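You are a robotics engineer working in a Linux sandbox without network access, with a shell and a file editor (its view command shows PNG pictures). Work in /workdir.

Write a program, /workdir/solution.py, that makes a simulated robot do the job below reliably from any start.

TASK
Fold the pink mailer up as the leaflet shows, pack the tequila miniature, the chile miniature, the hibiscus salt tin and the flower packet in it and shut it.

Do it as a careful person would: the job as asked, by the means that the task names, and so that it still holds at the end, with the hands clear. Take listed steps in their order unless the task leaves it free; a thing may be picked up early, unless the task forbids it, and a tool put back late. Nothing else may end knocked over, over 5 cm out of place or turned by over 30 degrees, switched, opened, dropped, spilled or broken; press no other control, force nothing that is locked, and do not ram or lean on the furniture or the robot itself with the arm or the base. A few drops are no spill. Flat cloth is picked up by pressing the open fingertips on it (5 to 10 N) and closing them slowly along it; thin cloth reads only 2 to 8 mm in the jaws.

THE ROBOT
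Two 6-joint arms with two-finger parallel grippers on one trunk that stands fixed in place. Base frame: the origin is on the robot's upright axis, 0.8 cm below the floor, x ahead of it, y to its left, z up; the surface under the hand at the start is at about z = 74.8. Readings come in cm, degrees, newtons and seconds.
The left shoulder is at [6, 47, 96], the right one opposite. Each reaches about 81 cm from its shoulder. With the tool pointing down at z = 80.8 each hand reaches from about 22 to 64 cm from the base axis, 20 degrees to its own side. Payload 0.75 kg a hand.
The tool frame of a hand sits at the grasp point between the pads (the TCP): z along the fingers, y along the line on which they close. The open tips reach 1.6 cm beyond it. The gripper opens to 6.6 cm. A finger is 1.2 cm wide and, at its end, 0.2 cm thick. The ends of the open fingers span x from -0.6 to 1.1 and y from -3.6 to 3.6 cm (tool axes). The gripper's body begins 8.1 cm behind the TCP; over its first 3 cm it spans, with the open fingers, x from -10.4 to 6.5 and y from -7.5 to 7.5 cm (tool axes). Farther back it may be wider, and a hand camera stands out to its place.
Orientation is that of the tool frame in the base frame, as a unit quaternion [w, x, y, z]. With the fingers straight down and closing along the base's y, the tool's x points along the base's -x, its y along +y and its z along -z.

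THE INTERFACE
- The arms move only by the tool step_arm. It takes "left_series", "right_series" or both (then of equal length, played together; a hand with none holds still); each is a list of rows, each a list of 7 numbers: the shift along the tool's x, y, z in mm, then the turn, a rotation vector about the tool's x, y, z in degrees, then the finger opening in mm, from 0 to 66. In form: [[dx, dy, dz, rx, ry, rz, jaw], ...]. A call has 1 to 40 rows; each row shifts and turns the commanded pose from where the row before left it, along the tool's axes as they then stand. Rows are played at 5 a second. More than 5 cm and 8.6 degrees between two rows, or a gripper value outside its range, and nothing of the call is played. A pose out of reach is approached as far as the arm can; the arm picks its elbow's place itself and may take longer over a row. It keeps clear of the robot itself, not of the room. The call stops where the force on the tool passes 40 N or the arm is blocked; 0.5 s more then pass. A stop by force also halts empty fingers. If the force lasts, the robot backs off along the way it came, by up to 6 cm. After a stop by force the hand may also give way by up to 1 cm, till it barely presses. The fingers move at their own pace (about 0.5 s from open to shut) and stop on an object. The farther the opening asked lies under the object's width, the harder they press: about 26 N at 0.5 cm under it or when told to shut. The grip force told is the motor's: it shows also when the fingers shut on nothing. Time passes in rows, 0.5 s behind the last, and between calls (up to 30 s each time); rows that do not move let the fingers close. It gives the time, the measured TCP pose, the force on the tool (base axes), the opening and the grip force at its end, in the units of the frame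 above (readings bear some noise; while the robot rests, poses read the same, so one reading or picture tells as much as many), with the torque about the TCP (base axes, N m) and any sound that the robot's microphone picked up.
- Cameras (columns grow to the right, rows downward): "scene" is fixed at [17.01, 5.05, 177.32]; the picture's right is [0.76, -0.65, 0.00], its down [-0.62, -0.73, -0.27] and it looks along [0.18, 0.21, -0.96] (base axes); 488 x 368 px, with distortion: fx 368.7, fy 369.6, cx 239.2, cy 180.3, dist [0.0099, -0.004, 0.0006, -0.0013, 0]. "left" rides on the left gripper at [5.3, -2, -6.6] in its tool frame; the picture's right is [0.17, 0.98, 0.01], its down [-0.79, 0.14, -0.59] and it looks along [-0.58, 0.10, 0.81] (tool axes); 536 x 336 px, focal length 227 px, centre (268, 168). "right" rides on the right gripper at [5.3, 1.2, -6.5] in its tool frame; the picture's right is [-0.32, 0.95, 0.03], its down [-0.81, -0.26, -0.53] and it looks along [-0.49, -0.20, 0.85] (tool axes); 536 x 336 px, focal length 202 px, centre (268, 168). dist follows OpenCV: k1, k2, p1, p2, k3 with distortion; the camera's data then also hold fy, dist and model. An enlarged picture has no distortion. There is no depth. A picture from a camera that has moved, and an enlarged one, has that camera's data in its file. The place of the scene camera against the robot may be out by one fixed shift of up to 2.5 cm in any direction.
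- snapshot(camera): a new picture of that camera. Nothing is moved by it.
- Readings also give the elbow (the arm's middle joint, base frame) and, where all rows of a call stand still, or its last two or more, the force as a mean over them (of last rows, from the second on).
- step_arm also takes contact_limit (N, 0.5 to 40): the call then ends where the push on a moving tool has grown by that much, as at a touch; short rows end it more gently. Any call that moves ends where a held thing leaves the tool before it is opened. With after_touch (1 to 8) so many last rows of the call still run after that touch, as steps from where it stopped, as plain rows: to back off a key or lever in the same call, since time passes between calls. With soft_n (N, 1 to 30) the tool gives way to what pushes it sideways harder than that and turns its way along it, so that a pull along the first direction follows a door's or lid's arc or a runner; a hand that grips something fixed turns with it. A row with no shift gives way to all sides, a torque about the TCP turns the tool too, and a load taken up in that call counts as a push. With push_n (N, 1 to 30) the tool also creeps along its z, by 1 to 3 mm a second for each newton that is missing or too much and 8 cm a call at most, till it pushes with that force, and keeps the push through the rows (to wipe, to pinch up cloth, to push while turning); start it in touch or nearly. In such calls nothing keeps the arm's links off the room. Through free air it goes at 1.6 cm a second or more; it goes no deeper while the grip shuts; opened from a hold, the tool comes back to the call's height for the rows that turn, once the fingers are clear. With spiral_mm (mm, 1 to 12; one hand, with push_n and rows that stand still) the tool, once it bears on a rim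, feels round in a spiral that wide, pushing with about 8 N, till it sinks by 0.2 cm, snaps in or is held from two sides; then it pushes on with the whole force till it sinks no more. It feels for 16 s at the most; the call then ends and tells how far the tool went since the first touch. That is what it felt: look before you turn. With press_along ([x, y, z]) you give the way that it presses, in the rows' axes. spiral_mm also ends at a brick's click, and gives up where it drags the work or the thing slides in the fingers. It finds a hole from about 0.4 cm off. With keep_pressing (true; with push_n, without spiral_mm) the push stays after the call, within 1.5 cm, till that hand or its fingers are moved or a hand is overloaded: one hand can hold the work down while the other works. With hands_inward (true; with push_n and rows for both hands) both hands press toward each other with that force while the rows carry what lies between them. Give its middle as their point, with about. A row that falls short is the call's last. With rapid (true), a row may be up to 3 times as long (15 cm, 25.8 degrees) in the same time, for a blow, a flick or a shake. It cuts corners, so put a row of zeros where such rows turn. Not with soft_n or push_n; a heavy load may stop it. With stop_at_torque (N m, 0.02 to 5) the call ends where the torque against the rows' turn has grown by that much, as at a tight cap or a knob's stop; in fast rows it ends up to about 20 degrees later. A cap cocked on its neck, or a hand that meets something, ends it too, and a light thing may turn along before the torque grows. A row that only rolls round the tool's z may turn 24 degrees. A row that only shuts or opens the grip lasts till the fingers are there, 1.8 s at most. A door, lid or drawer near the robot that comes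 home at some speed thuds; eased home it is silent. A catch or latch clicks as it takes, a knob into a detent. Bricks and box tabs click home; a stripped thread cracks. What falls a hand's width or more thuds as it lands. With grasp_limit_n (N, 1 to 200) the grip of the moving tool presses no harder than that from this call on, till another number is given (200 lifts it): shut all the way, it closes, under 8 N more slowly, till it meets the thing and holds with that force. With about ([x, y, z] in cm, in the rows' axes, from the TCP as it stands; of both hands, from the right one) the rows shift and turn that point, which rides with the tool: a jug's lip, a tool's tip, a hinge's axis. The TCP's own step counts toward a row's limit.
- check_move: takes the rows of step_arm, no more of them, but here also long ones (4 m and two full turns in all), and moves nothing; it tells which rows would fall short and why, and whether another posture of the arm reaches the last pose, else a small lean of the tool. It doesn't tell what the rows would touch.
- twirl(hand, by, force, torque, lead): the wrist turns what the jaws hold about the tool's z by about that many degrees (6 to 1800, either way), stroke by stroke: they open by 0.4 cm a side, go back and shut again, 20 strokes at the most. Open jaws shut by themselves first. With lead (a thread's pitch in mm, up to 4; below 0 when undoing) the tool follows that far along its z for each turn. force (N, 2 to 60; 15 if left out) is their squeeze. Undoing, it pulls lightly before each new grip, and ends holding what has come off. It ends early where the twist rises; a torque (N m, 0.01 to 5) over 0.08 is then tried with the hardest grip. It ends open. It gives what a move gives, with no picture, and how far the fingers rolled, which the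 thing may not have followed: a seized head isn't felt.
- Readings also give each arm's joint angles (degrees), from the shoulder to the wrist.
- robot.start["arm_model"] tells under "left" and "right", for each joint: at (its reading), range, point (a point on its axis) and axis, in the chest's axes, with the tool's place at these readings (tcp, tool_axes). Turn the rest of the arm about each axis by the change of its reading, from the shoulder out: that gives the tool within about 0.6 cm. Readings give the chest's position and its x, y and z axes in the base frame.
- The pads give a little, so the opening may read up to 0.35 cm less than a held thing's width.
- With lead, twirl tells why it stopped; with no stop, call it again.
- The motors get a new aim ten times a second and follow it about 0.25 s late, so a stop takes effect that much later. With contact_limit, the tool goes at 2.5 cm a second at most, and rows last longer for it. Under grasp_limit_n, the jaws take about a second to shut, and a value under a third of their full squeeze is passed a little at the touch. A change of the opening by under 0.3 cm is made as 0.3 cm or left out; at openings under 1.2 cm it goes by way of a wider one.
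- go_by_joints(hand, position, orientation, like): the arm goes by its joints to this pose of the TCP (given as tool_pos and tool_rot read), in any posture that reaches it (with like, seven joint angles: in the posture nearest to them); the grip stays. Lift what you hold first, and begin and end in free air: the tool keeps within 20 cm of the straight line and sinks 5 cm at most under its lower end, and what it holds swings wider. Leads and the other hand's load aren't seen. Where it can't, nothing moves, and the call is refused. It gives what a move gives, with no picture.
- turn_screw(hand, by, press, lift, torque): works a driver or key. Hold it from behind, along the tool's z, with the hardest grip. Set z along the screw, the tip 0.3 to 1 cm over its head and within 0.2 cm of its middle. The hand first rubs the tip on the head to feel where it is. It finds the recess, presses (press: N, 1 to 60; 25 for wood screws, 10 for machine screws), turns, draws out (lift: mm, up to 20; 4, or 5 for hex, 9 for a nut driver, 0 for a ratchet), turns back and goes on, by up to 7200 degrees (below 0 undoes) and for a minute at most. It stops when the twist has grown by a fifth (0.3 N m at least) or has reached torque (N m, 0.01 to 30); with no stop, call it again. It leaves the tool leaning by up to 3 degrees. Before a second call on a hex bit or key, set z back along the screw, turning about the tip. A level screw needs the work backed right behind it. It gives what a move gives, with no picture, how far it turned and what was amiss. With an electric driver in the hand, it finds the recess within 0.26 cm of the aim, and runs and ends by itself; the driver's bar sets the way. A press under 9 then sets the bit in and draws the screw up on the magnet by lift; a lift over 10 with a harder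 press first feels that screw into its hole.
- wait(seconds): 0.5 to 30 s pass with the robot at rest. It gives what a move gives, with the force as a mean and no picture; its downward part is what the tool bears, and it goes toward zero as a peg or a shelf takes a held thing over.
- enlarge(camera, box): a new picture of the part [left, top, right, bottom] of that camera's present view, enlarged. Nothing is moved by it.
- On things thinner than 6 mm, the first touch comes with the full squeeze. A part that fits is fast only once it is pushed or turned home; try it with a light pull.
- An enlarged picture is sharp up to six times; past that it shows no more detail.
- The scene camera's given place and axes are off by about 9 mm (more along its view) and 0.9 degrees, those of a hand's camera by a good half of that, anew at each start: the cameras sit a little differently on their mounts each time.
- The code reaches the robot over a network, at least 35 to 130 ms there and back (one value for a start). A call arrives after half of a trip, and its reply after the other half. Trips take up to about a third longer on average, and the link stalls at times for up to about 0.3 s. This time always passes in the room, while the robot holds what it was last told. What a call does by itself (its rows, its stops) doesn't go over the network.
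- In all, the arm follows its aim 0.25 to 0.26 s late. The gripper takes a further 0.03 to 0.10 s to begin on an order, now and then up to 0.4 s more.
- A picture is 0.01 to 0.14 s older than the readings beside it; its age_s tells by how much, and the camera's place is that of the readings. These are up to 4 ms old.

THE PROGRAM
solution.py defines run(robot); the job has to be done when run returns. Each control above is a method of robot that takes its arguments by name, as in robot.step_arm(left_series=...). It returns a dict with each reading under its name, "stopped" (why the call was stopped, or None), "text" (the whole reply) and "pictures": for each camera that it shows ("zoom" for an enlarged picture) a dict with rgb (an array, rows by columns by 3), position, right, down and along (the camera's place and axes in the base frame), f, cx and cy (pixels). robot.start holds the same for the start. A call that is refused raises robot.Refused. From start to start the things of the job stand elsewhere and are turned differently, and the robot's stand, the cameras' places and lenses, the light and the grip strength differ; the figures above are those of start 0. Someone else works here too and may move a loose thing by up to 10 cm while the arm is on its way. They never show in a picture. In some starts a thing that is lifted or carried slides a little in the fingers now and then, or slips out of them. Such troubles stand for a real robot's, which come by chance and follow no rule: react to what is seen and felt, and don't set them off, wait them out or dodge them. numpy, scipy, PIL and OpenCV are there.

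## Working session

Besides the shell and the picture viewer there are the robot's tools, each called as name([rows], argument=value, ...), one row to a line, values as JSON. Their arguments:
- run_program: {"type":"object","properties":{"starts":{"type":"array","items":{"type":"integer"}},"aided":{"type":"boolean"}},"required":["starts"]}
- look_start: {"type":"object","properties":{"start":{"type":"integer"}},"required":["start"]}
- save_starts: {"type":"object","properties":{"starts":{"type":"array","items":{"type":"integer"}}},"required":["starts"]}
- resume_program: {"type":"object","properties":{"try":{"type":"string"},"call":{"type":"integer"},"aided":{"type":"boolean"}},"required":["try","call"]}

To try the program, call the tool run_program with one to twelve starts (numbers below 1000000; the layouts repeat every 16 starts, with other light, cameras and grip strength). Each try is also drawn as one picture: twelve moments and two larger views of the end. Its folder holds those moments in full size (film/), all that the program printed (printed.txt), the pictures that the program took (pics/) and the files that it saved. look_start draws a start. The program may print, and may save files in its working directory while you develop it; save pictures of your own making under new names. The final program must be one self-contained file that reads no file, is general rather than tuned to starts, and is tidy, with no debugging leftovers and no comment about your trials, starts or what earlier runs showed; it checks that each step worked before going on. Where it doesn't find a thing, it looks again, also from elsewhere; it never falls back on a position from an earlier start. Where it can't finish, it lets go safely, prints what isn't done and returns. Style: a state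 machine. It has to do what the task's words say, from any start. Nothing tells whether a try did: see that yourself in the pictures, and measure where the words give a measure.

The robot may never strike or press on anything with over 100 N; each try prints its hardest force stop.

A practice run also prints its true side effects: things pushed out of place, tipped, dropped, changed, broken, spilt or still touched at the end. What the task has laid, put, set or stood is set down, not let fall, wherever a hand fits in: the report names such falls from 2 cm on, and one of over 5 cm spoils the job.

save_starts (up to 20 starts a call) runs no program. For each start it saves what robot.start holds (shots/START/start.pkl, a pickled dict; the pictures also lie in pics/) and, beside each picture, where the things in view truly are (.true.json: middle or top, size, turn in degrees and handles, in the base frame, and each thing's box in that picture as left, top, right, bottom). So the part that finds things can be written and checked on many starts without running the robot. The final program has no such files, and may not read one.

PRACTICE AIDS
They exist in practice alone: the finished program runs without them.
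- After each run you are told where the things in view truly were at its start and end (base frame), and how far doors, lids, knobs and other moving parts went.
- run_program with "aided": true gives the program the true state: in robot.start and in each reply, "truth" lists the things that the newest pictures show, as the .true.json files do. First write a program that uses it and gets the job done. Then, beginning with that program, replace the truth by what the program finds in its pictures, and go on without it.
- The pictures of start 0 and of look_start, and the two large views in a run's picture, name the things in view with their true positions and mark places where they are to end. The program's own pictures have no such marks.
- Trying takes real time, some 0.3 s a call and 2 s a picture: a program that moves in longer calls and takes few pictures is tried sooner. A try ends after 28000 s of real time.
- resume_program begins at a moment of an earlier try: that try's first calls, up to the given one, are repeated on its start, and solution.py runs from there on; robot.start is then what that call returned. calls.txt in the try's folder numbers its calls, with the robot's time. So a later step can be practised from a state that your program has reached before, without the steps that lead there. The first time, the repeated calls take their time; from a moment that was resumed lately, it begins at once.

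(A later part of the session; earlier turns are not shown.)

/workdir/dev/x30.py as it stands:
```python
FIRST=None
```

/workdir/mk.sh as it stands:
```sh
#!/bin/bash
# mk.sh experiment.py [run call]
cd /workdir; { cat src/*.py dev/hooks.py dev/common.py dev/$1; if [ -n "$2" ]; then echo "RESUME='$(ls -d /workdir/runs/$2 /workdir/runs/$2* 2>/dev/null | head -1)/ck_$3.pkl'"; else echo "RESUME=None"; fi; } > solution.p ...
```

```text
truly, at the start (base frame, cm): pink mailer middle [50.9, 17.7, 73.8], turned 103.0 degrees; tequila miniature middle [49.1, -16.7, 74.5], turned -115.0 degrees; pink mailer inside top [50.5, 17.6, 73.9], turned 103.0 degrees; chile miniature middle [52.7, 48.9, 74.5], turned 49.0 degrees; hibiscus salt tin middle [28.5, 49.0, 74.6], turned 166.0 degrees; flower packet middle [29.7, -12.2, 74.5], turned -89.0 degrees; pink mailer right inner wall middle [46.7, 36.8, 73.8], turned to 0.0 degrees (shut 90.0, open 0.0); pink mailer right back ear middle [39.7, 27.6, 73.8], turned to 0.0 degrees (shut 90.0, open 0.0); pink mailer right wall top middle [47.4, 33.6, 73.8], turned to 0.0 degrees (shut 90.0, open 0.0); pink mailer right outer wall middle [48.1, 30.3, 73.8], turned to -0.0 degrees (shut 90.0, open 0.0); pink mailer right lid wing middle [31.1, 24.5, 73.8], turned to 0.0 degrees (shut 90.0, open 0.0); pink mailer left lid wing middle [35.9, 3.1, 73.8], turned to 0.0 degrees (shut 90.0, open 0.0); pink mailer right front ear middle [56.9, 31.4, 73.8], turned to -0.0 degrees (shut 90.0, open 0.0); pink mailer tuck flap middle [25.4, 12.0, 73.8], turned to -0.0 degrees (shut 90.0, open 0.0); pink mailer back wall middle [42.2, 15.7, 73.8], turned to -0.0 degrees (shut 90.0, open 0.0); pink mailer lid middle [33.6, 13.8, 73.8], turned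 to -0.0 degrees (shut 90.0, open 0.0)
truly, at the end (base frame, cm): pink mailer middle [36.9, 6.8, 73.8], turned -93.0 degrees; pink mailer right wall top middle [36.4, -2.7, 79.9], turned to 91.0 degrees (shut 90.0, open 0.0); pink mailer left wall top middle [37.4, 16.3, 79.9], turned to 87.5 degrees (shut 90.0, open 0.0); pink mailer left outer wall middle [37.4, 16.6, 76.9], turned to 89.5 degrees (shut 90.0, open 0.0); pink mailer right outer wall middle [36.4, -3.0, 76.9], turned to 89.5 degrees (shut 90.0, open 0.0); pink mailer right lid wing middle [36.4, -1.9, 77.4], turned to 89.0 degrees (shut 90.0, open 0.0); pink mailer left inner wall middle [37.4, 15.9, 76.9], turned to 91.9 degrees (shut 90.0, open 0.0); pink mailer right inner wall middle [36.4, -2.3, 76.9], turned to 88.3 degrees (shut 90.0, open 0.0); pink mailer lid middle [36.9, 6.8, 79.7], turned to 91.1 degrees (shut 90.0, open 0.0)
truly, parts that move: pink mailer right inner wall turns from 90 (shut) to 0 (open) degrees: 0 at the start, 0 to 99.4 on the way, 88.3 at the end; pink mailer right back ear turns from 90 (shut) to 0 (open) degrees: 0 at the start, -13.7 to 141.2 on the way, 89.5 at the end; pink mailer right wall top turns from 90 (shut) to 0 (open) degrees: 0 at the start, 0 to 98.6 on the way, 91 at the end; pink mailer right outer wall turns from 90 (shut) to 0 (open) degrees: -0 at the start, -0 to 90.4 on the way, 89.5 at the end; pink mailer right lid wing turns from 90 (shut) to 0 (open) degrees: 0 at the start, -0.5 to 89.6 on the way, 89 at the end; pink mailer left lid wing turns from 90 (shut) to 0 (open) degrees: 0 at the start, 0 to 89.3 on the way, 89 at the end; pink mailer right front ear turns from 90 (shut) to 0 (open) degrees: -0 at the start, -13.7 to 152.2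 on the way, 89.5 at the end; pink mailer tuck flap turns from 90 (shut) to 0 (open) degrees: -0 at the start, -11.2 to 122.4 on the way, 88.5 at the end
raise_side: the left outer wall stands at 3 degrees
pack: the chile miniature is not where it was

start 228: the program ran to its end; ended at 1027 s after 547 calls; force stops 0; side effects: none; picture: runs/092_start228/film.png
truly, at the start (base frame, cm): pink mailer middle [28.6, 21.3, 74.5], turned -84.0 degrees; tequila miniature middle [31.5, 53.6, 75.2], turned 127.0 degrees; pink mailer inside top [29.0, 21.3, 74.7], turned -84.0 degrees; chile miniature middle [24.5, -16.0, 75.2], turned 130.0 degrees; hibiscus salt tin middle [48.5, -0.5, 75.3], turned -90.0 degrees; flower packet middle [45.0, 46.7, 75.3], turned -113.0 degrees; pink mailer right inner wall middle [30.8, 1.8, 74.5], turned to 0.0 degrees (shut 90.0, open 0.0); pink mailer right wall top middle [30.4, 5.1, 74.5], turned to 0.0 degrees (shut 90.0, open 0.0); pink mailer right outer wall middle [30.0, 8.5, 74.5], turned to -0.0 degrees (shut 90.0, open 0.0); pink mailer right front ear middle [21.2, 8.3, 74.5], turned to -0.0 degrees (shut 90.0, open 0.0); pink mailer right back ear middle [38.7, 10.2, 74.5], turned to 0.0 degrees (shut 90.0, open 0.0); pink mailer left back ear middle [36.0, 34.3, 74.5], turned to 0.0 degrees (shut 90.0, open 0.0); pink mailer left inner wall middle [26.4, 40.8, 74.5], turned to 0.0 degrees (shut 90.0, open 0.0); pink mailer left lid wing middle [45.1, 34.2, 74.5], turned to 0.0 degrees (shut 90.0, open 0.0); pink mailer left wall top middle [26.8, 37.5, 74.5], turned to 0.0 degrees (shut 90.0, open 0.0); pink mailer left outer wall middle [27.2, 34.1, 74.5], turned to -0.0 degrees (shut 90.0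, open 0.0)
truly, at the end (base frame, cm): pink mailer middle [36.5, 5.9, 74.5], turned -102.0 degrees; vodka bottle middle [40.8, -48.5, 93.9], turned -41.0 degrees; pink mailer right wall top middle [34.6, -3.4, 80.7], turned to 87.0 degrees (shut 90.0, open 0.0); pink mailer left wall top middle [38.4, 15.2, 80.7], turned to 86.4 degrees (shut 90.0, open 0.0); pink mailer right outer wall middle [34.5, -3.7, 77.6], turned to 89.6 degrees (shut 90.0, open 0.0); pink mailer right lid wing middle [34.7, -2.6, 78.2], turned to 89.0 degrees (shut 90.0, open 0.0); pink mailer right inner wall middle [34.6, -3.0, 77.7], turned to 92.3 degrees (shut 90.0, open 0.0); pink mailer left front ear middle [35.2, 15.9, 77.5], turned to 89.5 degrees (shut 90.0, open 0.0); pink mailer left outer wall middle [38.5, 15.6, 77.6], turned to 89.6 degrees (shut 90.0, open 0.0); pink mailer left lid wing middle [38.3, 14.5, 78.2], turned to 89.0 degrees (shut 90.0, open 0.0); pink mailer left inner wall middle [38.3, 14.9, 77.7], turned to 92.9 degrees (shut 90.0, open 0.0); dry vermouth bottle middle [61.9, -44.5, 112.9], turned -81.0 degrees; pink mailer lid middle [36.5, 5.9, 80.4], turned to 91.2 degrees (shut 90.0, open 0.0); leaflet middle [69.1, 25.1, 87.7], turned -81.0 degrees; pink mailer front wall middle [30.7, 7.1, 77.6], turned to 89.2 degrees (shut 90.0, open 0.0); pink mailer tuck flap middle [31.0, 7.1, 77.5], turned to 88.4 degrees (shut 90.0, open 0.0)
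truly, parts that move: pink mailer right inner wall turns from 90 (shut) to 0 (open) degrees: 0 at the start, 0 to 110.2 on the way, 92.3 at the end; pink mailer right wall top turns from 90 (shut) to 0 (open) degrees: 0 at the start, 0 to 97.7 on the way, 87 at the end; pink mailer right outer wall turns from 90 (shut) to 0 (open) degrees: -0 at the start, -0 to 90.4 on the way, 89.6 at the end; pink mailer right front ear turns from 90 (shut) to 0 (open) degrees: -0 at the start, -13.2 to 153.3 on the way, 89.5 at the end; pink mailer right back ear turns from 90 (shut) to 0 (open) degrees: 0 at the start, -13.7 to 141.5 on the way, 89.5 at the end; pink mailer left back ear turns from 90 (shut) to 0 (open) degrees: 0 at the start, -13.7 to 139.1 on the way, 89.5 at the end; pink mailer left inner wall turns from 90 (shut) to 0 (open) degrees: 0 at the start, 0 to 105.5 on the way, 92.9 at the end; pink mailer left lid wing turns from 90 (shut) to 0 (open) degrees: 0 at the start, -0.8 to 90.5 on the way, 89 at the end

start 229: the program ran to its end; ended at 431 s after 267 calls; force stops 0; side effects: none; picture: runs/092_start229/film.png
truly, at the start (base frame, cm): pink mailer middle [35.3, 15.9, 74.5], turned -137.0 degrees; tequila miniature middle [23.3, -16.3, 75.3], turned -89.0 degrees; pink mailer inside top [35.6, 15.7, 74.6], turned -137.0 degrees; chile miniature middle [29.8, 41.2, 75.3], turned -125.0 degrees; hibiscus salt tin middle [46.4, 44.7, 75.2], turned -153.0 degrees; flower packet middle [48.7, -14.7, 75.3], turned -135.0 degrees; pink mailer right back ear middle [32.4, 1.3, 74.5], turned to 0.0 degrees (shut 90.0, open 0.0); pink mailer right outer wall middle [25.8, 7.2, 74.5], turned to -0.0 degrees (shut 90.0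, open 0.0); pink mailer right wall top middle [23.3, 4.9, 74.5], turned to 0.0 degrees (shut 90.0, open 0.0); pink mailer right inner wall middle [20.9, 2.7, 74.5], turned to 0.0 degrees (shut 90.0, open 0.0); pink mailer right lid wing middle [39.3, -4.6, 74.5], turned to 0.0 degrees (shut 90.0, open 0.0); pink mailer back wall middle [41.4, 9.4, 74.5], turned to -0.0 degrees (shut 90.0, open 0.0); pink mailer lid middle [47.3, 2.9, 74.5], turned to -0.0 degrees (shut 90.0, open 0.0); pink mailer front wall middle [29.3, 22.5, 74.5], turned to 0.0 degrees (shut 90.0, open 0.0); pink mailer tuck flap middle [53.0, -3.3, 74.5], turned to -0.0 degrees (shut 90.0, open 0.0); pink mailer left back ear middle [50.2, 17.7, 74.5], turned to 0.0 degrees (shut 90.0, open 0.0)
truly, at the end (base frame, cm): pink mailer middle [35.1, 8.6, 74.5], turned -12.0 degrees; tequila miniature middle [23.3, -16.3, 75.3], turned -89.0 degrees; pink mailer inside top [35.2, 9.0, 74.6], turned -12.0 degrees; chile miniature middle [26.5, 45.7, 75.3], turned -64.0 degrees; hibiscus salt tin middle [46.4, 44.7, 75.2], turned -153.0 degrees; flower packet middle [51.2, -16.5, 75.3], turned -76.0 degrees; pink mailer tuck flap middle [40.7, 34.0, 76.6], turned to 0.8 degrees (shut 90.0, open 0.0); pink mailer left lid wing middle [28.2, 28.4, 75.3], turned to -0.0 degrees (shut 90.0, open 0.0); pink mailer lid middle [38.9, 25.9, 75.3], turned to 8.4 degrees (shut 90.0, open 0.0); pink mailer right lid wing middle [49.6, 23.6, 75.3], turned to -0.0 degrees (shut 90.0, open 0.0); pink mailer left back ear middle [25.2, 19.9, 74.5], turned to 0.1 degrees (shut 90.0, open 0.0); pink mailer back wall middle [37.0, 17.4, 74.5], turned to -0.0 degrees (shut 90.0, open 0.0); pink mailer front wall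 middle [33.7, 2.4, 77.4], turned to 79.8 degrees (shut 90.0, open 0.0); pink mailer left front ear middle [21.9, 4.9, 77.3], turned to -1.3 degrees (shut 90.0, open 0.0); vodka bottle middle [36.3, -59.8, 93.2], turned -138.0 degrees; pink mailer right front ear middle [45.5, -0.3, 77.3], turned to -1.3 degrees (shut 90.0, open 0.0)
truly, parts that move: pink mailer right back ear turns from 90 (shut) to 0 (open) degrees: 0 at the start, 0 to 0.3 on the way, 0.2 at the end; pink mailer right outer wall turns from 90 (shut) to 0 (open) degrees: -0 at the start, -0 to 0.2 on the way, 0 at the end; pink mailer right wall top turns from 90 (shut) to 0 (open) degrees: 0 at the start, 0 to 0 on the way, -0 at the end; pink mailer right inner wall turns from 90 (shut) to 0 (open) degrees: 0 at the start, 0 to 0 on the way, -0 at the end; pink mailer right lid wing turns from 90 (shut) to 0 (open) degrees: 0 at the start, 0 to 0 on the way, -0 at the end; pink mailer back wall turns from 90 (shut) to 0 (open) degrees: -0 at the start, -0.1 to 0.2 on the way, -0 at the end; pink mailer lid turns from 90 (shut) to 0 (open) degrees: -0 at the start, -0.3 to 32.8 on the way, 8.4 at the end; pink mailer front wall turns from 90 (shut) to 0 (open) degrees: 0 at the start, 0 to 135.7 on the way, 79.8 at the end
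front_wall: the front wall stands at 46 degrees
front_wall: the front wall stands at 40 degrees
front_wall: the front wall stands at 41 degrees
front_wall: the front wall stands at 44 degrees
Not done: the step "front_wall" and those after it.

start 230: the program ran to its end; ended at 454 s after 276 calls; force stops 0; side effects: none; picture: runs/092_start230/film.png
truly, at the start (base frame, cm): pink mailer middle [33.6, 8.9, 74.7], turned -71.0 degrees; tequila miniature middle [23.4, -11.4, 75.5], turned 0.0 degrees; pink mailer inside top [34.0, 9.0, 74.9], turned -71.0 degrees; chile miniature middle [33.5, 52.5, 75.5], turned 29.0 degrees; hibiscus salt tin middle [56.0, 29.7, 75.4], turned 24.0 degrees; flower packet middle [50.0, -9.4, 75.5], turned -162.0 degrees; pink mailer left back ear middle [37.9, 23.2, 74.7], turned to 0.0 degrees (shut 90.0, open 0.0); pink mailer left inner wall middle [27.1, 27.4, 74.7], turned to 0.0 degrees (shut 90.0, open 0.0); pink mailer left wall top middle [28.2, 24.2, 74.7], turned to 0.0 degrees (shut 90.0, open 0.0); pink mailer left outer wall middle [29.3, 21.0, 74.7], turned to -0.0 degrees (shut 90.0, open 0.0); pink mailer left lid wing middle [46.8, 25.1, 74.7], turned to 0.0 degrees (shut 90.0, open 0.0); pink mailer right front ear middle [29.3, -5.5, 74.7], turned to -0.0 degrees (shut 90.0, open 0.0); pink mailer right outer wall middle [37.9, -3.3, 74.7], turned to -0.0 degrees (shut 90.0, open 0.0); pink mailer right wall top middle [39.0, -6.5, 74.7], turned to 0.0 degrees (shut 90.0, open 0.0); pink mailer front wall middle [25.2, 5.9, 74.7], turned to 0.0 degrees (shut 90.0, open 0.0); pink mailer right inner wall middle [40.1, -9.7, 74.7], turned to 0.0 degrees (shut 90.0, open 0.0)
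truly, at the end (base frame, cm): pink mailer middle [35.0, 8.1, 74.7], turned -12.0 degrees; tequila miniature middle [44.5, -19.9, 75.5], turned 87.0 degrees; pink mailer inside top [35.0, 8.5, 74.9], turned -12.0 degrees; chile miniature middle [33.5, 52.5, 75.5], turned 29.0 degrees; hibiscus salt tin middle [59.5, 32.3, 75.4], turned 25.0 degrees; flower packet middle [53.8, -15.4, 75.5], turned -160.0 degrees; pink mailer tuck flap middle [40.2, 33.6, 76.4], turned to 0.6 degrees (shut 90.0, open 0.0); pink mailer left lid wing middle [27.8, 27.7, 75.4], turned to 0.1 degrees (shut 90.0, open 0.0); pink mailer lid middle [38.5, 25.4, 75.4], turned to 6.6 degrees (shut 90.0, open 0.0); pink mailer right lid wing middle [49.3, 23.3, 75.4], turned to 0.1 degrees (shut 90.0, open 0.0); pink mailer left back ear middle [24.9, 19.1, 74.7], turned to 0.1 degrees (shut 90.0, open 0.0); pink mailer back wall middle [36.8, 16.8, 74.7], turned to -0.0 degrees (shut 90.0, open 0.0); pink mailer front wall middle [33.7, 1.8, 77.7], turned to 81.6 degrees (shut 90.0, open 0.0); pink mailer left front ear middle [21.8, 4.2, 77.6], turned to -1.1 degrees (shut 90.0, open 0.0); pink mailer right front ear middle [45.6, -0.6, 77.6], turned to -1.1 degrees (shut 90.0, open 0.0); pink mailer right back ear middle [48.6, 14.3, 74.7], turned to 0.1 degrees (shut 90.0, open 0.0)
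truly, parts that move: pink mailer left back ear turns from 90 (shut) to 0 (open) degrees: 0 at the start, 0 to 0.1 on the way, 0.1 at the end; pink mailer left inner wall turns from 90 (shut) to 0 (open) degrees: 0 at the start, 0 to 0 on the way, 0 at the end; pink mailer left wall top turns from 90 (shut) to 0 (open) degrees: 0 at the start, 0 to 0 on the way, 0 at the end; pink mailer left outer wall turns from 90 (shut) to 0 (open) degrees: -0 at the start, -0 to 0.2 on the way, -0 at the end; pink mailer left lid wing turns from 90 (shut) to 0 (open) degrees: 0 at the start, 0 to 0.1 on the way, 0.1 at the end; pink mailer right front ear turns from 90 (shut) to 0 (open) degrees: -0 at the start, -5.1 to 0.3 on the way, -1.1 at the end; pink mailer right outer wall turns from 90 (shut) to 0 (open) degrees: -0 at the start, -0 to 0.2 on the way, 0 at the end; pink mailer right wall top turns from 90 (shut) to 0 (open) degrees: 0 at the start, 0 to 0 on the way, 0 at the end
front_wall: the front wall stands at 42 degrees
front_wall: the front wall stands at 42 degrees
front_wall: the front wall stands at 43 degrees
front_wall: the front wall stands at 43 degrees
Not done: the step "front_wall" and those after it.

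start 231: the program ran to its end; ended at 1030 s after 572 calls; force stops 0; side effects: none; picture: runs/092_start231/film.png
truly, at the start (base frame, cm): pink mailer middle [33.4, 22.6, 74.2], turned 26.0 degrees; tequila miniature middle [28.2, -13.4, 74.9], turned 95.0 degrees; pink mailer inside top [33.3, 23.0, 74.3], turned 26.0 degrees; chile miniature middle [54.7, -4.3, 74.9], turned -71.0 degrees; hibiscus salt tin middle [42.5, 49.0, 75.0], turned 180.0 degrees; flower packet middle [57.8, 48.2, 74.9], turned 40.0 degrees; pink mailer right lid wing middle [35.3, 43.4, 74.2], turned to 0.0 degrees (shut 90.0, open 0.0); pink mailer lid middle [25.6, 38.5, 74.2], turned to -0.0 degrees (shut 90.0, open 0.0); pink mailer right back ear middle [40.4, 35.9, 74.2], turned to 0.0 degrees (shut 90.0, open 0.0); pink mailer back wall middle [29.5, 30.6, 74.2], turned to -0.0 degrees (shut 90.0, open 0.0); pink mailer tuck flap middle [21.8, 46.0, 74.2], turned to -0.0 degrees (shut 90.0, open 0.0); pink mailer right outer wall middle [45.0, 28.3, 74.2], turned to -0.0 degrees (shut 90.0, open 0.0); pink mailer left lid wing middle [15.7, 33.7, 74.2], turned to 0.0 degrees (shut 90.0, open 0.0); pink mailer right wall top middle [48.0, 29.8, 74.2], turned to 0.0 degrees (shut 90.0, open 0.0); pink mailer left back ear middle [18.7, 25.1, 74.2], turned to 0.0 degrees (shut 90.0, open 0.0); pink mailer left front ear middle [26.5, 9.3, 74.2], turned to -0.0 degrees (shut 90.0, open 0.0)
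truly, at the end (base frame, cm): pink mailer middle [36.6, 6.9, 74.2], turned -97.0 degrees; pink mailer left wall top middle [37.7, 16.4, 80.3], turned to 82.5 degrees (shut 90.0, open 0.0); pink mailer right wall top middle [35.5, -2.6, 80.3], turned to 86.9 degrees (shut 90.0, open 0.0); pink mailer left front ear middle [34.4, 16.7, 77.2], turned to 89.5 degrees (shut 90.0, open 0.0); pink mailer left outer wall middle [37.7, 16.7, 77.3], turned to 89.6 degrees (shut 90.0, open 0.0); pink mailer left inner wall middle [37.7, 16.0, 77.4], turned to 96.8 degrees (shut 90.0, open 0.0); pink mailer right outer wall middle [35.5, -2.9, 77.3], turned to 89.6 degrees (shut 90.0, open 0.0); pink mailer right lid wing middle [35.6, -1.8, 77.8], turned to 89.0 degrees (shut 90.0, open 0.0); pink mailer right inner wall middle [35.6, -2.2, 77.3], turned to 92.4 degrees (shut 90.0, open 0.0); pink mailer lid middle [36.6, 6.9, 80.1], turned to 91.1 degrees (shut 90.0, open 0.0); vodka bottle middle [49.0, -54.6, 92.3], turned -134.0 degrees
truly, parts that move: pink mailer right lid wing turns from 90 (shut) to 0 (open) degrees: 0 at the start, 0 to 89 on the way, 89 at the end; pink mailer lid turns from 90 (shut) to 0 (open) degrees: -0 at the start, -20.8 to 91.1 on the way, 91.1 at the end; pink mailer right back ear turns from 90 (shut) to 0 (open) degrees: 0 at the start, -12 to 145.8 on the way, 89.5 at the end; pink mailer back wall turns from 90 (shut) to 0 (open) degrees: -0 at the start, -0 to 141.7 on the way, 91.2 at the end; pink mailer tuck flap turns from 90 (shut) to 0 (open) degrees: -0 at the start, -10.3 to 126.7 on the way, 88.5 at the end; pink mailer right outer wall turns from 90 (shut) to 0 (open) degrees: -0 at the start, -0 to 90.4 on the way, 89.6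 at the end; pink mailer left lid wing turns from 90 (shut) to 0 (open) degrees: 0 at the start, -0.4 to 90.7 on the way, 89 at the end; pink mailer right wall top turns from 90 (shut) to 0 (open) degrees: 0 at the start, 0 to 98.8 on the way, 86.9 at the end

start 232: the program ran to its end; ended at 1050 s after 616 calls; force stops 0; side effects: none; picture: runs/092_start232/film.png
truly, at the start (base frame, cm): pink mailer middle [36.3, 20.8, 74.6], turned -95.0 degrees; tequila miniature middle [40.8, 56.2, 75.4], turned -6.0 degrees; pink mailer inside top [36.7, 20.8, 74.7], turned -95.0 degrees; chile miniature middle [40.5, -20.8, 75.4], turned 90.0 degrees; hibiscus salt tin middle [39.1, 45.4, 75.3], turned 4.0 degrees; flower packet middle [24.4, -10.6, 75.3], turned 65.0 degrees; pink mailer left inner wall middle [38.0, 40.4, 74.6], turned to 0.0 degrees (shut 90.0, open 0.0); pink mailer right inner wall middle [34.6, 1.3, 74.6], turned to 0.0 degrees (shut 90.0, open 0.0); pink mailer right wall top middle [34.8, 4.6, 74.6], turned to 0.0 degrees (shut 90.0, open 0.0); pink mailer left wall top middle [37.7, 37.1, 74.6], turned to 0.0 degrees (shut 90.0, open 0.0); pink mailer right front ear middle [26.4, 9.5, 74.6], turned to -0.0 degrees (shut 90.0, open 0.0); pink mailer right outer wall middle [35.1, 8.0, 74.6], turned to -0.0 degrees (shut 90.0, open 0.0); pink mailer left outer wall middle [37.4, 33.7, 74.6], turned to -0.0 degrees (shut 90.0, open 0.0); pink mailer left front ear middle [28.5, 33.7, 74.6], turned to -0.0 degrees (shut 90.0, open 0.0); pink mailer left back ear middle [46.1, 32.1, 74.6], turned to 0.0 degrees (shut 90.0, open 0.0); pink mailer right back ear middle [44.0, 8.0, 74.6], turned to 0.0 degrees (shut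 90.0, open 0.0)
truly, at the end (base frame, cm): pink mailer middle [35.6, 6.9, 74.6], turned -95.0 degrees; pink mailer right wall top middle [34.7, -2.6, 80.7], turned to 88.7 degrees (shut 90.0, open 0.0); pink mailer left wall top middle [36.5, 16.4, 80.7], turned to 87.9 degrees (shut 90.0, open 0.0); pink mailer right front ear middle [31.4, -2.2, 77.5], turned to 89.5 degrees (shut 90.0, open 0.0); pink mailer right outer wall middle [34.7, -2.9, 77.6], turned to 89.5 degrees (shut 90.0, open 0.0); pink mailer left outer wall middle [36.5, 16.7, 77.6], turned to 89.5 degrees (shut 90.0, open 0.0); pink mailer right lid wing middle [34.8, -1.8, 78.2], turned to 89.0 degrees (shut 90.0, open 0.0); pink mailer right inner wall middle [34.7, -2.2, 77.7], turned to 90.6 degrees (shut 90.0, open 0.0); pink mailer left lid wing middle [36.4, 15.6, 78.2], turned to 89.0 degrees (shut 90.0, open 0.0); pink mailer left inner wall middle [36.4, 16.0, 77.7], turned to 91.4 degrees (shut 90.0, open 0.0); vodka bottle middle [45.0, -51.9, 92.4], turned -49.0 degrees; pink mailer lid middle [35.6, 6.9, 80.4], turned to 91.1 degrees (shut 90.0, open 0.0); pink mailer front wall middle [29.7, 7.5, 77.6], turned to 89.2 degrees (shut 90.0, open 0.0); pink mailer tuck flap middle [30.0, 7.4, 77.5], turned to 88.5 degrees (shut 90.0, open 0.0)
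truly, parts that move: pink mailer left inner wall turns from 90 (shut) to 0 (open) degrees: 0 at the start, 0 to 110.3 on the way, 91.4 at the end; pink mailer right inner wall turns from 90 (shut) to 0 (open) degrees: 0 at the start, 0 to 109.5 on the way, 90.6 at the end; pink mailer right wall top turns from 90 (shut) to 0 (open) degrees: 0 at the start, 0 to 98 on the way, 88.7 at the end; pink mailer left wall top turns from 90 (shut) to 0 (open) degrees: 0 at the start, -1.3 to 99.2 on the way, 87.9 at the end; pink mailer right front ear turns from 90 (shut) to 0 (open) degrees: -0 at the start, -16.3 to 153.7 on the way, 89.5 at the end; pink mailer right outer wall turns from 90 (shut) to 0 (open) degrees: -0 at the start, -0 to 90.4 on the way, 89.5 at the end; pink mailer left outer wall turns from 90 (shut) to 0 (open) degrees: -0 at the start, -0 to 90.4 on the way, 89.5 at the end; pink mailer left front ear turns from 90 (shut) to 0 (open) degrees: -0 at the start, -16.3 to 144.1 on the way, 89.5 at the end
pack: the hibiscus salt tin is not where it was

start 233: the program ran to its end; ended at 1129 s after 675 calls; force stops 0; side effects: none; picture: runs/092_start233/film.png
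truly, at the start (base frame, cm): pink mailer middle [31.8, 16.8, 74.4], turned -39.0 degrees; tequila miniature middle [22.1, 50.1, 75.2], turned 34.0 degrees; pink mailer inside top [32.1, 17.1, 74.5], turned -39.0 degrees; chile miniature middle [27.6, -9.7, 75.2], turned -47.0 degrees; hibiscus salt tin middle [40.2, 48.9, 75.1], turned 177.0 degrees; flower packet middle [42.7, -13.9, 75.2], turned -4.0 degrees; pink mailer front wall middle [26.2, 9.8, 74.4], turned to 0.0 degrees (shut 90.0, open 0.0); pink mailer right front ear middle [35.7, 2.3, 74.4], turned to -0.0 degrees (shut 90.0, open 0.0); pink mailer right outer wall middle [41.9, 8.7, 74.4], turned to -0.0 degrees (shut 90.0, open 0.0); pink mailer left front ear middle [16.8, 17.5, 74.4], turned to -0.0 degrees (shut 90.0, open 0.0); pink mailer right wall top middle [44.5, 6.6, 74.4], turned to 0.0 degrees (shut 90.0, open 0.0); pink mailer right inner wall middle [47.1, 4.5, 74.4], turned to 0.0 degrees (shut 90.0, open 0.0); pink mailer left outer wall middle [21.8, 24.8, 74.4], turned to -0.0 degrees (shut 90.0, open 0.0); pink mailer back wall middle [37.4, 23.8, 74.4], turned to -0.0 degrees (shut 90.0, open 0.0); pink mailer right back ear middle [46.8, 16.1, 74.4], turned to 0.0 degrees (shut 90.0, open 0.0); pink mailer left wall top middle [19.1, 27.0, 74.4], turned to 0.0 degrees (shut 90.0, open 0.0)
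truly, at the end (base frame, cm): pink mailer middle [36.0, 7.3, 74.4], turned -94.0 degrees; pink mailer left wall top middle [36.7, 16.8, 80.5], turned to 80.4 degrees (shut 90.0, open 0.0); pink mailer right wall top middle [35.3, -2.2, 80.5], turned to 79.6 degrees (shut 90.0, open 0.0); pink mailer left lid wing middle [36.4, 16.1, 78.9], turned to 88.8 degrees (shut 90.0, open 0.0); vodka bottle middle [44.0, -48.4, 92.4], turned -101.0 degrees; pink mailer right lid wing middle [35.1, -1.4, 78.9], turned to 88.8 degrees (shut 90.0, open 0.0); pink mailer left outer wall middle [36.7, 17.1, 77.4], turned to 89.6 degrees (shut 90.0, open 0.0); pink mailer left inner wall middle [36.7, 16.4, 77.6], turned to 98.8 degrees (shut 90.0, open 0.0); pink mailer right outer wall middle [35.3, -2.5, 77.4], turned to 89.6 degrees (shut 90.0, open 0.0); pink mailer right inner wall middle [35.3, -1.8, 77.6], turned to 99.6 degrees (shut 90.0, open 0.0); pink mailer lid middle [36.2, 7.3, 81.2], turned to 82.9 degrees (shut 90.0, open 0.0); pink mailer tuck flap middle [30.4, 7.7, 79.1], turned to 95.7 degrees (shut 90.0, open 0.0); dry vermouth bottle middle [58.1, -50.0, 112.9], turned -136.0 degrees
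truly, parts that move: pink mailer front wall turns from 90 (shut) to 0 (open) degrees: 0 at the start, 0 to 143.1 on the way, 89.6 at the end; pink mailer right front ear turns from 90 (shut) to 0 (open) degrees: -0 at the start, -14.3 to 151.6 on the way, 89.5 at the end; pink mailer right outer wall turns from 90 (shut) to 0 (open) degrees: -0 at the start, -0 to 90.4 on the way, 89.6 at the end; pink mailer left front ear turns from 90 (shut) to 0 (open) degrees: -0 at the start, -14.3 to 150.8 on the way, 89.5 at the end; pink mailer right wall top turns from 90 (shut) to 0 (open) degrees: 0 at the start, -1 to 93.7 on the way, 79.6 at the end; pink mailer right inner wall turns from 90 (shut) to 0 (open) degrees: 0 at the start, 0 to 110.1 on the way, 99.6 at the end; pink mailer left outer wall turns from 90 (shut) to 0 (open) degrees: -0 at the start, -0 to 90.4 on the way, 89.6 at the end; pink mailer back wall turns from 90 (shut) to 0 (open) degrees: -0 at the start, -0.2 to 143.8 on the way, 90.2 at the end
shut: the lid stands at 83 degrees

start 234: the program ran to its end; ended at 1044 s after 598 calls; force stops 0; side effects: none; picture: runs/092_start234/film.png
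truly, at the start (base frame, cm): pink mailer middle [30.3, 8.0, 74.7], turned -76.0 degrees; tequila miniature middle [53.4, 36.9, 75.3], turned 51.0 degrees; pink mailer inside top [30.7, 8.1, 74.8], turned -76.0 degrees; chile miniature middle [51.8, -7.4, 75.3], turned -161.0 degrees; hibiscus salt tin middle [52.5, -20.4, 75.4], turned 7.0 degrees; flower packet middle [42.0, 55.5, 75.4], turned -126.0 degrees; pink mailer right wall top middle [34.2, -7.8, 74.7], turned to 0.0 degrees (shut 90.0, open 0.0); pink mailer right outer wall middle [33.4, -4.5, 74.7], turned to -0.0 degrees (shut 90.0, open 0.0); pink mailer right inner wall middle [35.0, -11.0, 74.7], turned to 0.0 degrees (shut 90.0, open 0.0); pink mailer right back ear middle [41.8, -1.6, 74.7], turned to 0.0 degrees (shut 90.0, open 0.0); pink mailer right front ear middle [24.6, -5.9, 74.7], turned to -0.0 degrees (shut 90.0, open 0.0); pink mailer back wall middle [39.0, 10.2, 74.7], turned to -0.0 degrees (shut 90.0, open 0.0); pink mailer right lid wing middle [50.2, 1.7, 74.7], turned to 0.0 degrees (shut 90.0, open 0.0); pink mailer front wall middle [21.6, 5.9, 74.7], turned to 0.0 degrees (shut 90.0, open 0.0); pink mailer left inner wall middle [25.6, 27.0, 74.7], turned to 0.0 degrees (shut 90.0, open 0.0); pink mailer lid middle [47.5, 12.3, 74.7], turned to -0.0 degrees (shut 90.0, open 0.0)
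truly, at the end (base frame, cm): pink mailer middle [36.9, 6.2, 74.7], turned -95.0 degrees; vodka bottle middle [37.6, -50.7, 92.3], turned -128.0 degrees; pink mailer right wall top middle [36.1, -3.3, 80.8], turned to 84.3 degrees (shut 90.0, open 0.0); pink mailer left wall top middle [37.7, 15.7, 80.8], turned to 83.6 degrees (shut 90.0, open 0.0); pink mailer right front ear middle [32.8, -3.0, 77.6], turned to 89.5 degrees (shut 90.0, open 0.0); pink mailer right outer wall middle [36.0, -3.6, 77.7], turned to 89.6 degrees (shut 90.0, open 0.0); pink mailer right lid wing middle [36.2, -2.5, 78.3], turned to 89.0 degrees (shut 90.0, open 0.0); pink mailer right inner wall middle [36.1, -2.9, 77.8], turned to 95.0 degrees (shut 90.0, open 0.0); pink mailer left outer wall middle [37.7, 16.0, 77.7], turned to 89.6 degrees (shut 90.0, open 0.0); pink mailer left front ear middle [34.4, 15.9, 77.6], turned to 89.5 degrees (shut 90.0, open 0.0); pink mailer left lid wing middle [37.7, 14.9, 78.3], turned to 89.0 degrees (shut 90.0, open 0.0); pink mailer left inner wall middle [37.7, 15.3, 77.8], turned to 95.7 degrees (shut 90.0, open 0.0); pink mailer lid middle [36.9, 6.2, 80.5], turned to 91.1 degrees (shut 90.0, open 0.0); dry vermouth bottle middle [55.6, -54.4, 113.0], turned -114.0 degrees; pink mailer front wall middle [31.0, 6.7, 77.7], turned to 89.1 degrees (shut 90.0, open 0.0); pink mailer tuck flap middle [31.3, 6.7, 77.6], turned to 88.5 degrees (shut 90.0, open 0.0)
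truly, parts that move: pink mailer right wall top turns from 90 (shut) to 0 (open) degrees: 0 at the start, 0 to 97.9 on the way, 84.3 at the end; pink mailer right outer wall turns from 90 (shut) to 0 (open) degrees: -0 at the start, -0 to 90.4 on the way, 89.6 at the end; pink mailer right inner wall turns from 90 (shut) to 0 (open) degrees: 0 at the start, 0 to 110.3 on the way, 95 at the end; pink mailer right back ear turns from 90 (shut) to 0 (open) degrees: 0 at the start, -12.9 to 142.2 on the way, 89.5 at the end; pink mailer right front ear turns from 90 (shut) to 0 (open) degrees: -0 at the start, -13 to 151.4 on the way, 89.5 at the end; pink mailer back wall turns from 90 (shut) to 0 (open) degrees: -0 at the start, -0.3 to 142.2 on the way, 91.2 at the end; pink mailer right lid wing turns from 90 (shut) to 0 (open) degrees: 0 at the start, 0 to 89.2 on the way, 89 at the end; pink mailer front wall turns from 90 (shut) to 0 (open) degrees: 0 at the start, 0 to 142.5 on the way, 89.1 at the end
clear: the chile miniature is not where it was
clear: the chile miniature is not where it was

start 235: the program ran to its end; ended at 1121 s after 632 calls; force stops 0; side effects: none; picture: runs/092_start235/film.png
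truly, at the start (base frame, cm): pink mailer middle [30.4, 18.6, 74.7], turned -87.0 degrees; tequila miniature middle [25.1, -8.3, 75.5], turned -39.0 degrees; pink mailer inside top [30.8, 18.6, 74.9], turned -87.0 degrees; chile miniature middle [52.3, 38.9, 75.5], turned -131.0 degrees; hibiscus salt tin middle [29.4, 48.6, 75.4], turned 3.0 degrees; flower packet middle [42.2, -1.4, 75.5], turned -102.0 degrees; pink mailer right wall top middle [31.2, 2.3, 74.7], turned to 0.0 degrees (shut 90.0, open 0.0); pink mailer right outer wall middle [31.0, 5.7, 74.7], turned to -0.0 degrees (shut 90.0, open 0.0); pink mailer right inner wall middle [31.3, -1.0, 74.7], turned to 0.0 degrees (shut 90.0, open 0.0); pink mailer right front ear middle [22.2, 6.1, 74.7], turned to -0.0 degrees (shut 90.0, open 0.0); pink mailer right back ear middle [39.8, 6.9, 74.7], turned to 0.0 degrees (shut 90.0, open 0.0); pink mailer front wall middle [21.5, 18.2, 74.7], turned to 0.0 degrees (shut 90.0, open 0.0); pink mailer left inner wall middle [29.5, 38.2, 74.7], turned to 0.0 degrees (shut 90.0, open 0.0); pink mailer back wall middle [39.4, 19.0, 74.7], turned to -0.0 degrees (shut 90.0, open 0.0); pink mailer left wall top middle [29.7, 34.8, 74.7], turned to 0.0 degrees (shut 90.0, open 0.0); pink mailer right lid wing middle [48.8, 8.5, 74.7], turned to 0.0 degrees (shut 90.0, open 0.0)
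truly, at the end (base frame, cm): pink mailer middle [35.4, 6.4, 74.7], turned -98.0 degrees; pink mailer right wall top middle [34.0, -3.0, 80.8], turned to 88.3 degrees (shut 90.0, open 0.0); pink mailer left wall top middle [36.8, 15.9, 80.9], turned to 84.3 degrees (shut 90.0, open 0.0); pink mailer right outer wall middle [34.0, -3.3, 77.8], turned to 89.5 degrees (shut 90.0, open 0.0); pink mailer left front ear middle [33.5, 16.3, 77.7], turned to 89.5 degrees (shut 90.0, open 0.0); pink mailer left outer wall middle [36.8, 16.2, 77.8], turned to 89.6 degrees (shut 90.0, open 0.0); pink mailer right lid wing middle [34.2, -2.2, 78.3], turned to 89.0 degrees (shut 90.0, open 0.0); pink mailer right inner wall middle [34.1, -2.6, 77.8], turned to 91.1 degrees (shut 90.0, open 0.0); pink mailer left inner wall middle [36.7, 15.5, 77.9], turned to 95.0 degrees (shut 90.0, open 0.0); vodka bottle middle [46.3, -51.3, 93.0], turned -53.0 degrees; pink mailer lid middle [35.4, 6.4, 80.6], turned to 91.1 degrees (shut 90.0, open 0.0); pink mailer front wall middle [29.5, 7.3, 77.7], turned to 89.1 degrees (shut 90.0, open 0.0); pink mailer tuck flap middle [29.8, 7.3, 77.6], turned to 88.5 degrees (shut 90.0, open 0.0)
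truly, parts that move: pink mailer right wall top turns from 90 (shut) to 0 (open) degrees: 0 at the start, -1.1 to 99 on the way, 88.3 at the end; pink mailer right outer wall turns from 90 (shut) to 0 (open) degrees: -0 at the start, -0 to 90.4 on the way, 89.5 at the end; pink mailer right inner wall turns from 90 (shut) to 0 (open) degrees: 0 at the start, 0 to 102.7 on the way, 91.1 at the end; pink mailer right front ear turns from 90 (shut) to 0 (open) degrees: -0 at the start, -17.3 to 154.8 on the way, 89.5 at the end; pink mailer right back ear turns from 90 (shut) to 0 (open) degrees: 0 at the start, -13.3 to 143.8 on the way, 89.5 at the end; pink mailer front wall turns from 90 (shut) to 0 (open) degrees: 0 at the start, 0 to 144 on the way, 89.1 at the end; pink mailer left inner wall turns from 90 (shut) to 0 (open) degrees: 0 at the start, 0 to 109.9 on the way, 95 at the end; pink mailer back wall turns from 90 (shut) to 0 (open) degrees: -0 at the start, -0.1 to 142.3 on the way, 91.2 at the end
pack: the hibiscus salt tin is not where it was
```

```bash
cd /workdir && cp solution.py old/final_092.py; ls runs/092_start229/ runs/092_start229/pics | tail -40 | paste -sd' '; cat sheet.py; cat dev/x31.py; cat dev/t21.py; cat dev/lib.py
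```

```text
267_left.json 267_left.png 268_right.json 268_right.png 274_zoom.json 274_zoom.png 275_left.json 275_left.png 276_right.json 276_right.png 278_zoom.json 278_zoom.png 279_left.json 279_left.png 280_right.json 280_right.png 282_zoom.json 282_zoom.png 284_left.json 284_left.png 285_right.json 285_right.png 288_zoom.json 288_zoom.png 289_left.json 289_left.png 290_right.json 290_right.png 297_zoom.json 297_zoom.png 298_left.json 298_left.png 299_right.json 299_right.png 303_zoom.json 303_zoom.png 304_left.json 304_left.png 305_right.json 305_right.png
#!/usr/bin/env python3
# usage: sheet.py RUNDIR|last[-n] indices(a:b,c) cols width
import sys,glob,pickle,cv2,numpy as np
def rundir(a):
    if a.startswith('last'): return sorted(glob.glob('/workdir/runs/*'))[-1+int(a[4:] or 0)]
    return glob.glob(f'/workdir/runs/{int(a):03d}_*')[0]
if __name__=='__main__':
    d=rundir(sys.argv[1]); L=pickle.load(open(d+'/log.pkl','rb'))
    idx=[]
    for s in sys.argv[2].split(','):
        if ':' in s: idx+=list(range(len(L)))[slice(*[int(x) if x else None for x in s.split(':')])]
        elif s.lstrip('-').isdigit(): idx.append(int(s)%len(L))
        else: idx+=[i for i,e in enumerate(L) if s in e['tag']+' '+e['cam']]
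    cols=int(sys.argv[3]); w=int(sys.argv[4]); h=int(w*.72)
    ims=[]
    for i in idx:
        im=L[i]['pic']['rgb'][...,::-1]; im=(255*(im/255.)**.75).astype(np.uint8)
        k=min(w/im.shape[1],h/im.shape[0]); im=cv2.resize(im,None,fx=k,fy=k,interpolation=cv2.INTER_AREA if k<1 else cv2.INTER_CUBIC)
        o=np.zeros((h,w,3),np.uint8); o[:im.shape[0],:im.shape[1]]=im[:h,:w]
        cv2.putText(o,f"{i} {L[i]['cam'][0]} {L[i]['tag']}",(3,13),0,.45,(0,255,255),1); ims.append(o)
    while len(ims)%cols: ims.append(ims[0]*0)
    cv2.imwrite(sys.argv[5] if len(sys.argv)>5 else '/workdir/v/a.png',np.vstack([np.hstack(ims[r:r+cols]) for r in range(0,len(ims),cols)]))
    print(d,len(L))
def experiment(j,name):
    j.work(name)
STOP='front_ear'
# t21.py run:call[:t|f|n] … overlays (true, logged fit, new fit)
exec(open('/workdir/dev/trk2.py').read())
ims=[]
for a in sys.argv[1:]:
    r,n,*k=a.split(':'); d=at_call(r,int(n)); V=views_of(d)
    for c in (k[0] if k else 'n'):
        box=solve(d,V)[0] if c=='n' else Mailer(*d['true' if c=='t' else 'fit']); ims+=show(V,box,f"{d['label']} {c} "+fmt(err(d,box)))
        print(a,c,fmt(err(d,box)),[round(float(x),2) for x in fit_mailer(V,box,np.minimum(lee(d),.5),Mailer(*d['prior']).state,lee(d))[:2]],[round(float(v.cover(box))) for v in V])
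sheet(ims,3)
import glob,pickle,json,sys,time
exec(''.join(open(f).read() for f in sorted(glob.glob('/workdir/src/*.py'))))
np.set_printoptions(precision=2,suppress=True,linewidth=200)
def start(n): return pickle.load(open(f'/workdir/shots/{n}/start.pkl','rb'))
def truth(n):
    out={}
    for f in glob.glob(f'/workdir/shots/{n}/pics/*.true.json'):
        d=json.load(open(f)); d=d if isinstance(d,list) else d.get('things',d)
        out.update({t['name']:t for t in d})
    return out
def rundir(a):
    a=str(a)
    if a.startswith('last'): return sorted(glob.glob('/workdir/runs/*'))[-1+int(a[4:] or 0)]
    return sorted(glob.glob(f'/workdir/runs/{int(a):03d}_*' if a.isdigit() else f'/workdir/runs/{a}'))[0]
def log(a): return pickle.load(open(rundir(a)+'/log.pkl','rb'))
def bgr(p,g=.75): return np.ascontiguousarray((255*(p['rgb'][...,::-1]/255.)**g).astype(np.uint8))
def sheet(ims,cols,out='/workdir/v/a.png'):
    h=max(i.shape[0] for i in ims); w=max(i.shape[1] for i in ims)
    ims=[cv2.copyMakeBorder(i,0,h-i.shape[0],0,w-i.shape[1],0) for i in ims]
    while len(ims)%cols: ims.append(ims[0]*0)
    cv2.imwrite(out,np.vstack([np.hstack(ims[r:r+cols]) for r in range(0,len(ims),cols)]))
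def ck(a,n=None):
    f=sorted(glob.glob(rundir(a)+'/ck_*.pkl'),key=lambda p:int(p.split('_')[-1][:-4])); return pickle.load(open(f[-1] if n is None else rundir(a)+f'/ck_{n}.pkl','rb'))
def cam_of(e): return e['fix']@camera_pose(e['pic']) if e['cam']=='scene' else e['arms'][e['cam']]['camera']
class Rb: pass
def rig(run):
    d,arms,st,_=ck(run); r=Rb(); r.start=st; j=Job(r)
    for a,s in zip(j.arms,arms): s.pop('chain'); a.__dict__.update(s)
    j.table=d['table']; j.d=d; return j
def view_of(j,e):
    B=[a.balls(e['arms'][a.hand]['q'],e['arms'][a.hand]['opening']) for a in j.arms]
    return View(e['pic'],cam_of(e),np.vstack([b[0] for b in B]),np.concatenate([b[1] for b in B]),j.tone[e['cam']])
def runs_of(*bs): return [os.path.basename(d) for b in bs for d in sorted(glob.glob(f'/workdir/runs/{int(b):03d}_*'))]
import os
def old_room(d):
    i=3 if len(d['low'])==4 else 2
    return Room(d['turn'],d['near'],d['right'],d['left'],(heading(d['axes'][i][:,0]),d['low'][i,0],d['high'][i,0]))
def job(run,n=None):
    d,arms,st,name=ck(run,n); r=Rb(); r.start=st; j=Job(r); j.__dict__.update(d); j.box=Mailer(*j.box)
    j.room=old_room(d['room']); j.items=things()
    for i,s in zip(j.items,d['items']): i.__dict__.update(s)
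    for a,s in zip(j.arms,arms): s.pop('chain'); a.__dict__.update(s)
    j.worker=getattr(j,d.get('worker','right'))
    if name!='explore': j.choose_spots()
    return j
def note(*a): pass
```

View /workdir/runs/092_start229/film.png

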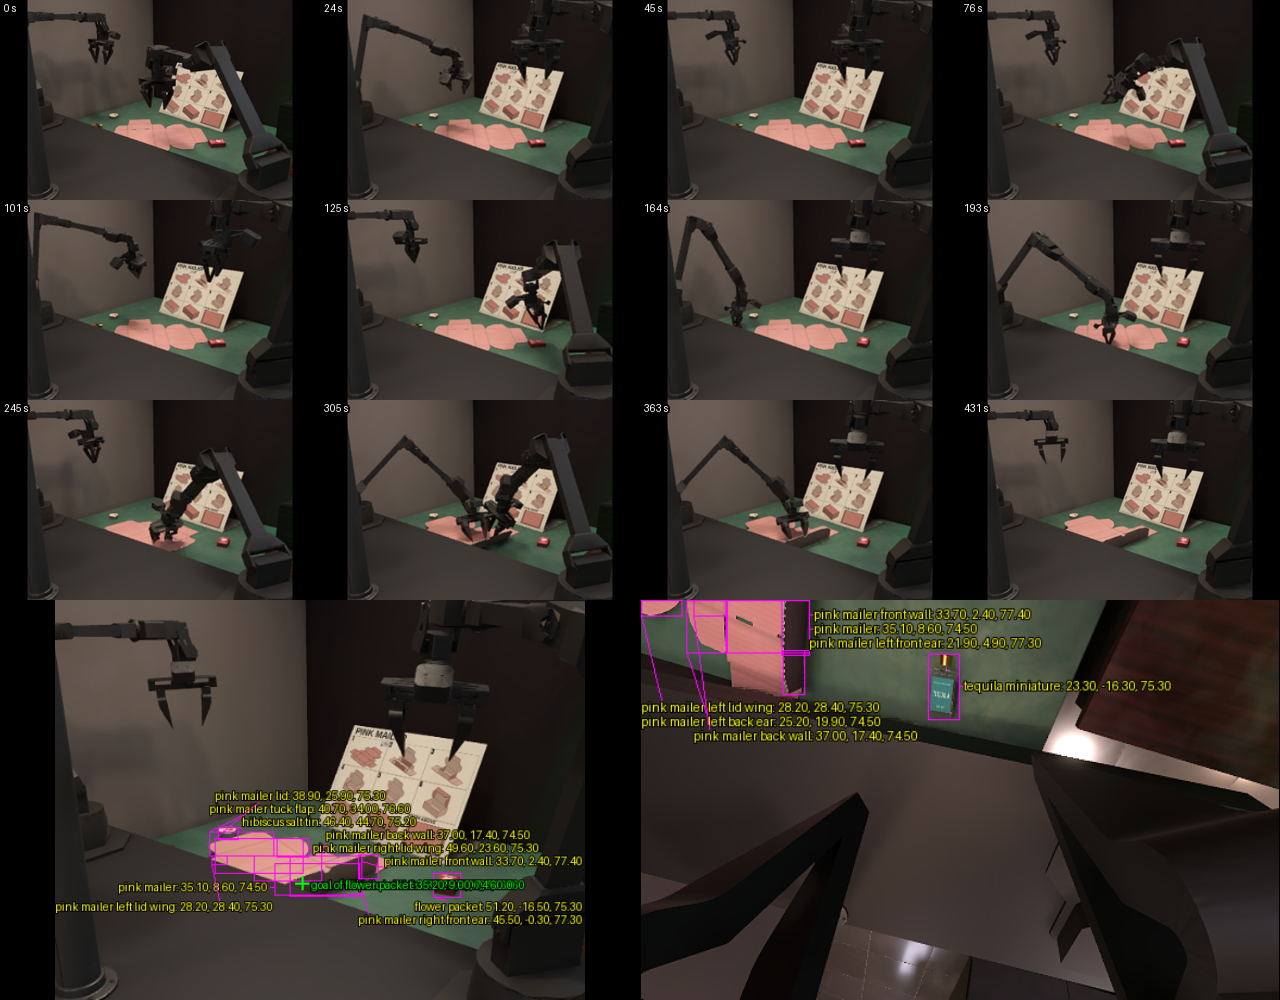

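View /workdir/runs/092_start233/film.png

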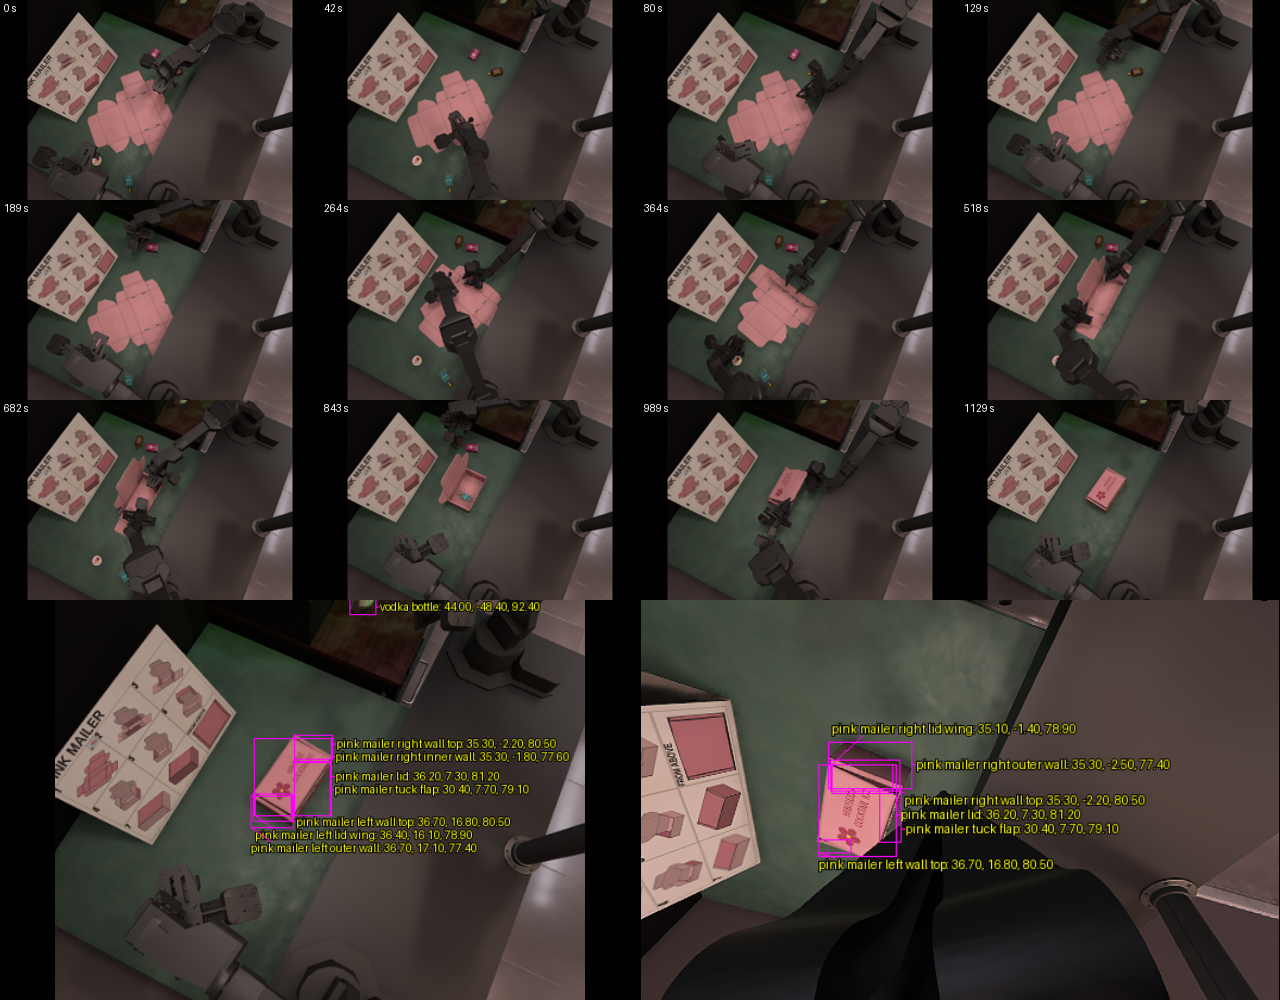

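```bash
cd /workdir && ./mk.sh x30.py; ls runs/092_start233/pics | grep png | awk -F_ '$1>500' | sed 's/.png//' | paste -sd' '
```

```text
502_zoom 503_left 504_right 513_zoom 514_left 515_right 525_zoom 526_left 527_right 533_zoom 534_left 535_right 537_left 542_left 545_left 546_zoom 556_zoom 557_left 558_right 562_right 567_right 570_right 571_zoom 581_zoom 582_left 583_right 586_left 592_left 595_left 596_zoom 605_zoom 606_left 607_right 610_right 615_right 618_right 619_zoom 627_zoom 628_left 629_right 631_zoom 632_left 633_right 638_zoom 639_left 640_right 642_zoom 643_left 644_right 649_zoom 650_left 651_right 665_zoom 666_left 667_right 672_zoom 673_left 674_right 679_zoom 680_left 681_right 689_zoom 690_left 691_right 700_zoom 701_left 702_right 704_zoom 705_left 706_right 707_zoom 708_left 709_right 716_zoom 717_left 718_right 729_zoom 730_left 731_right
```

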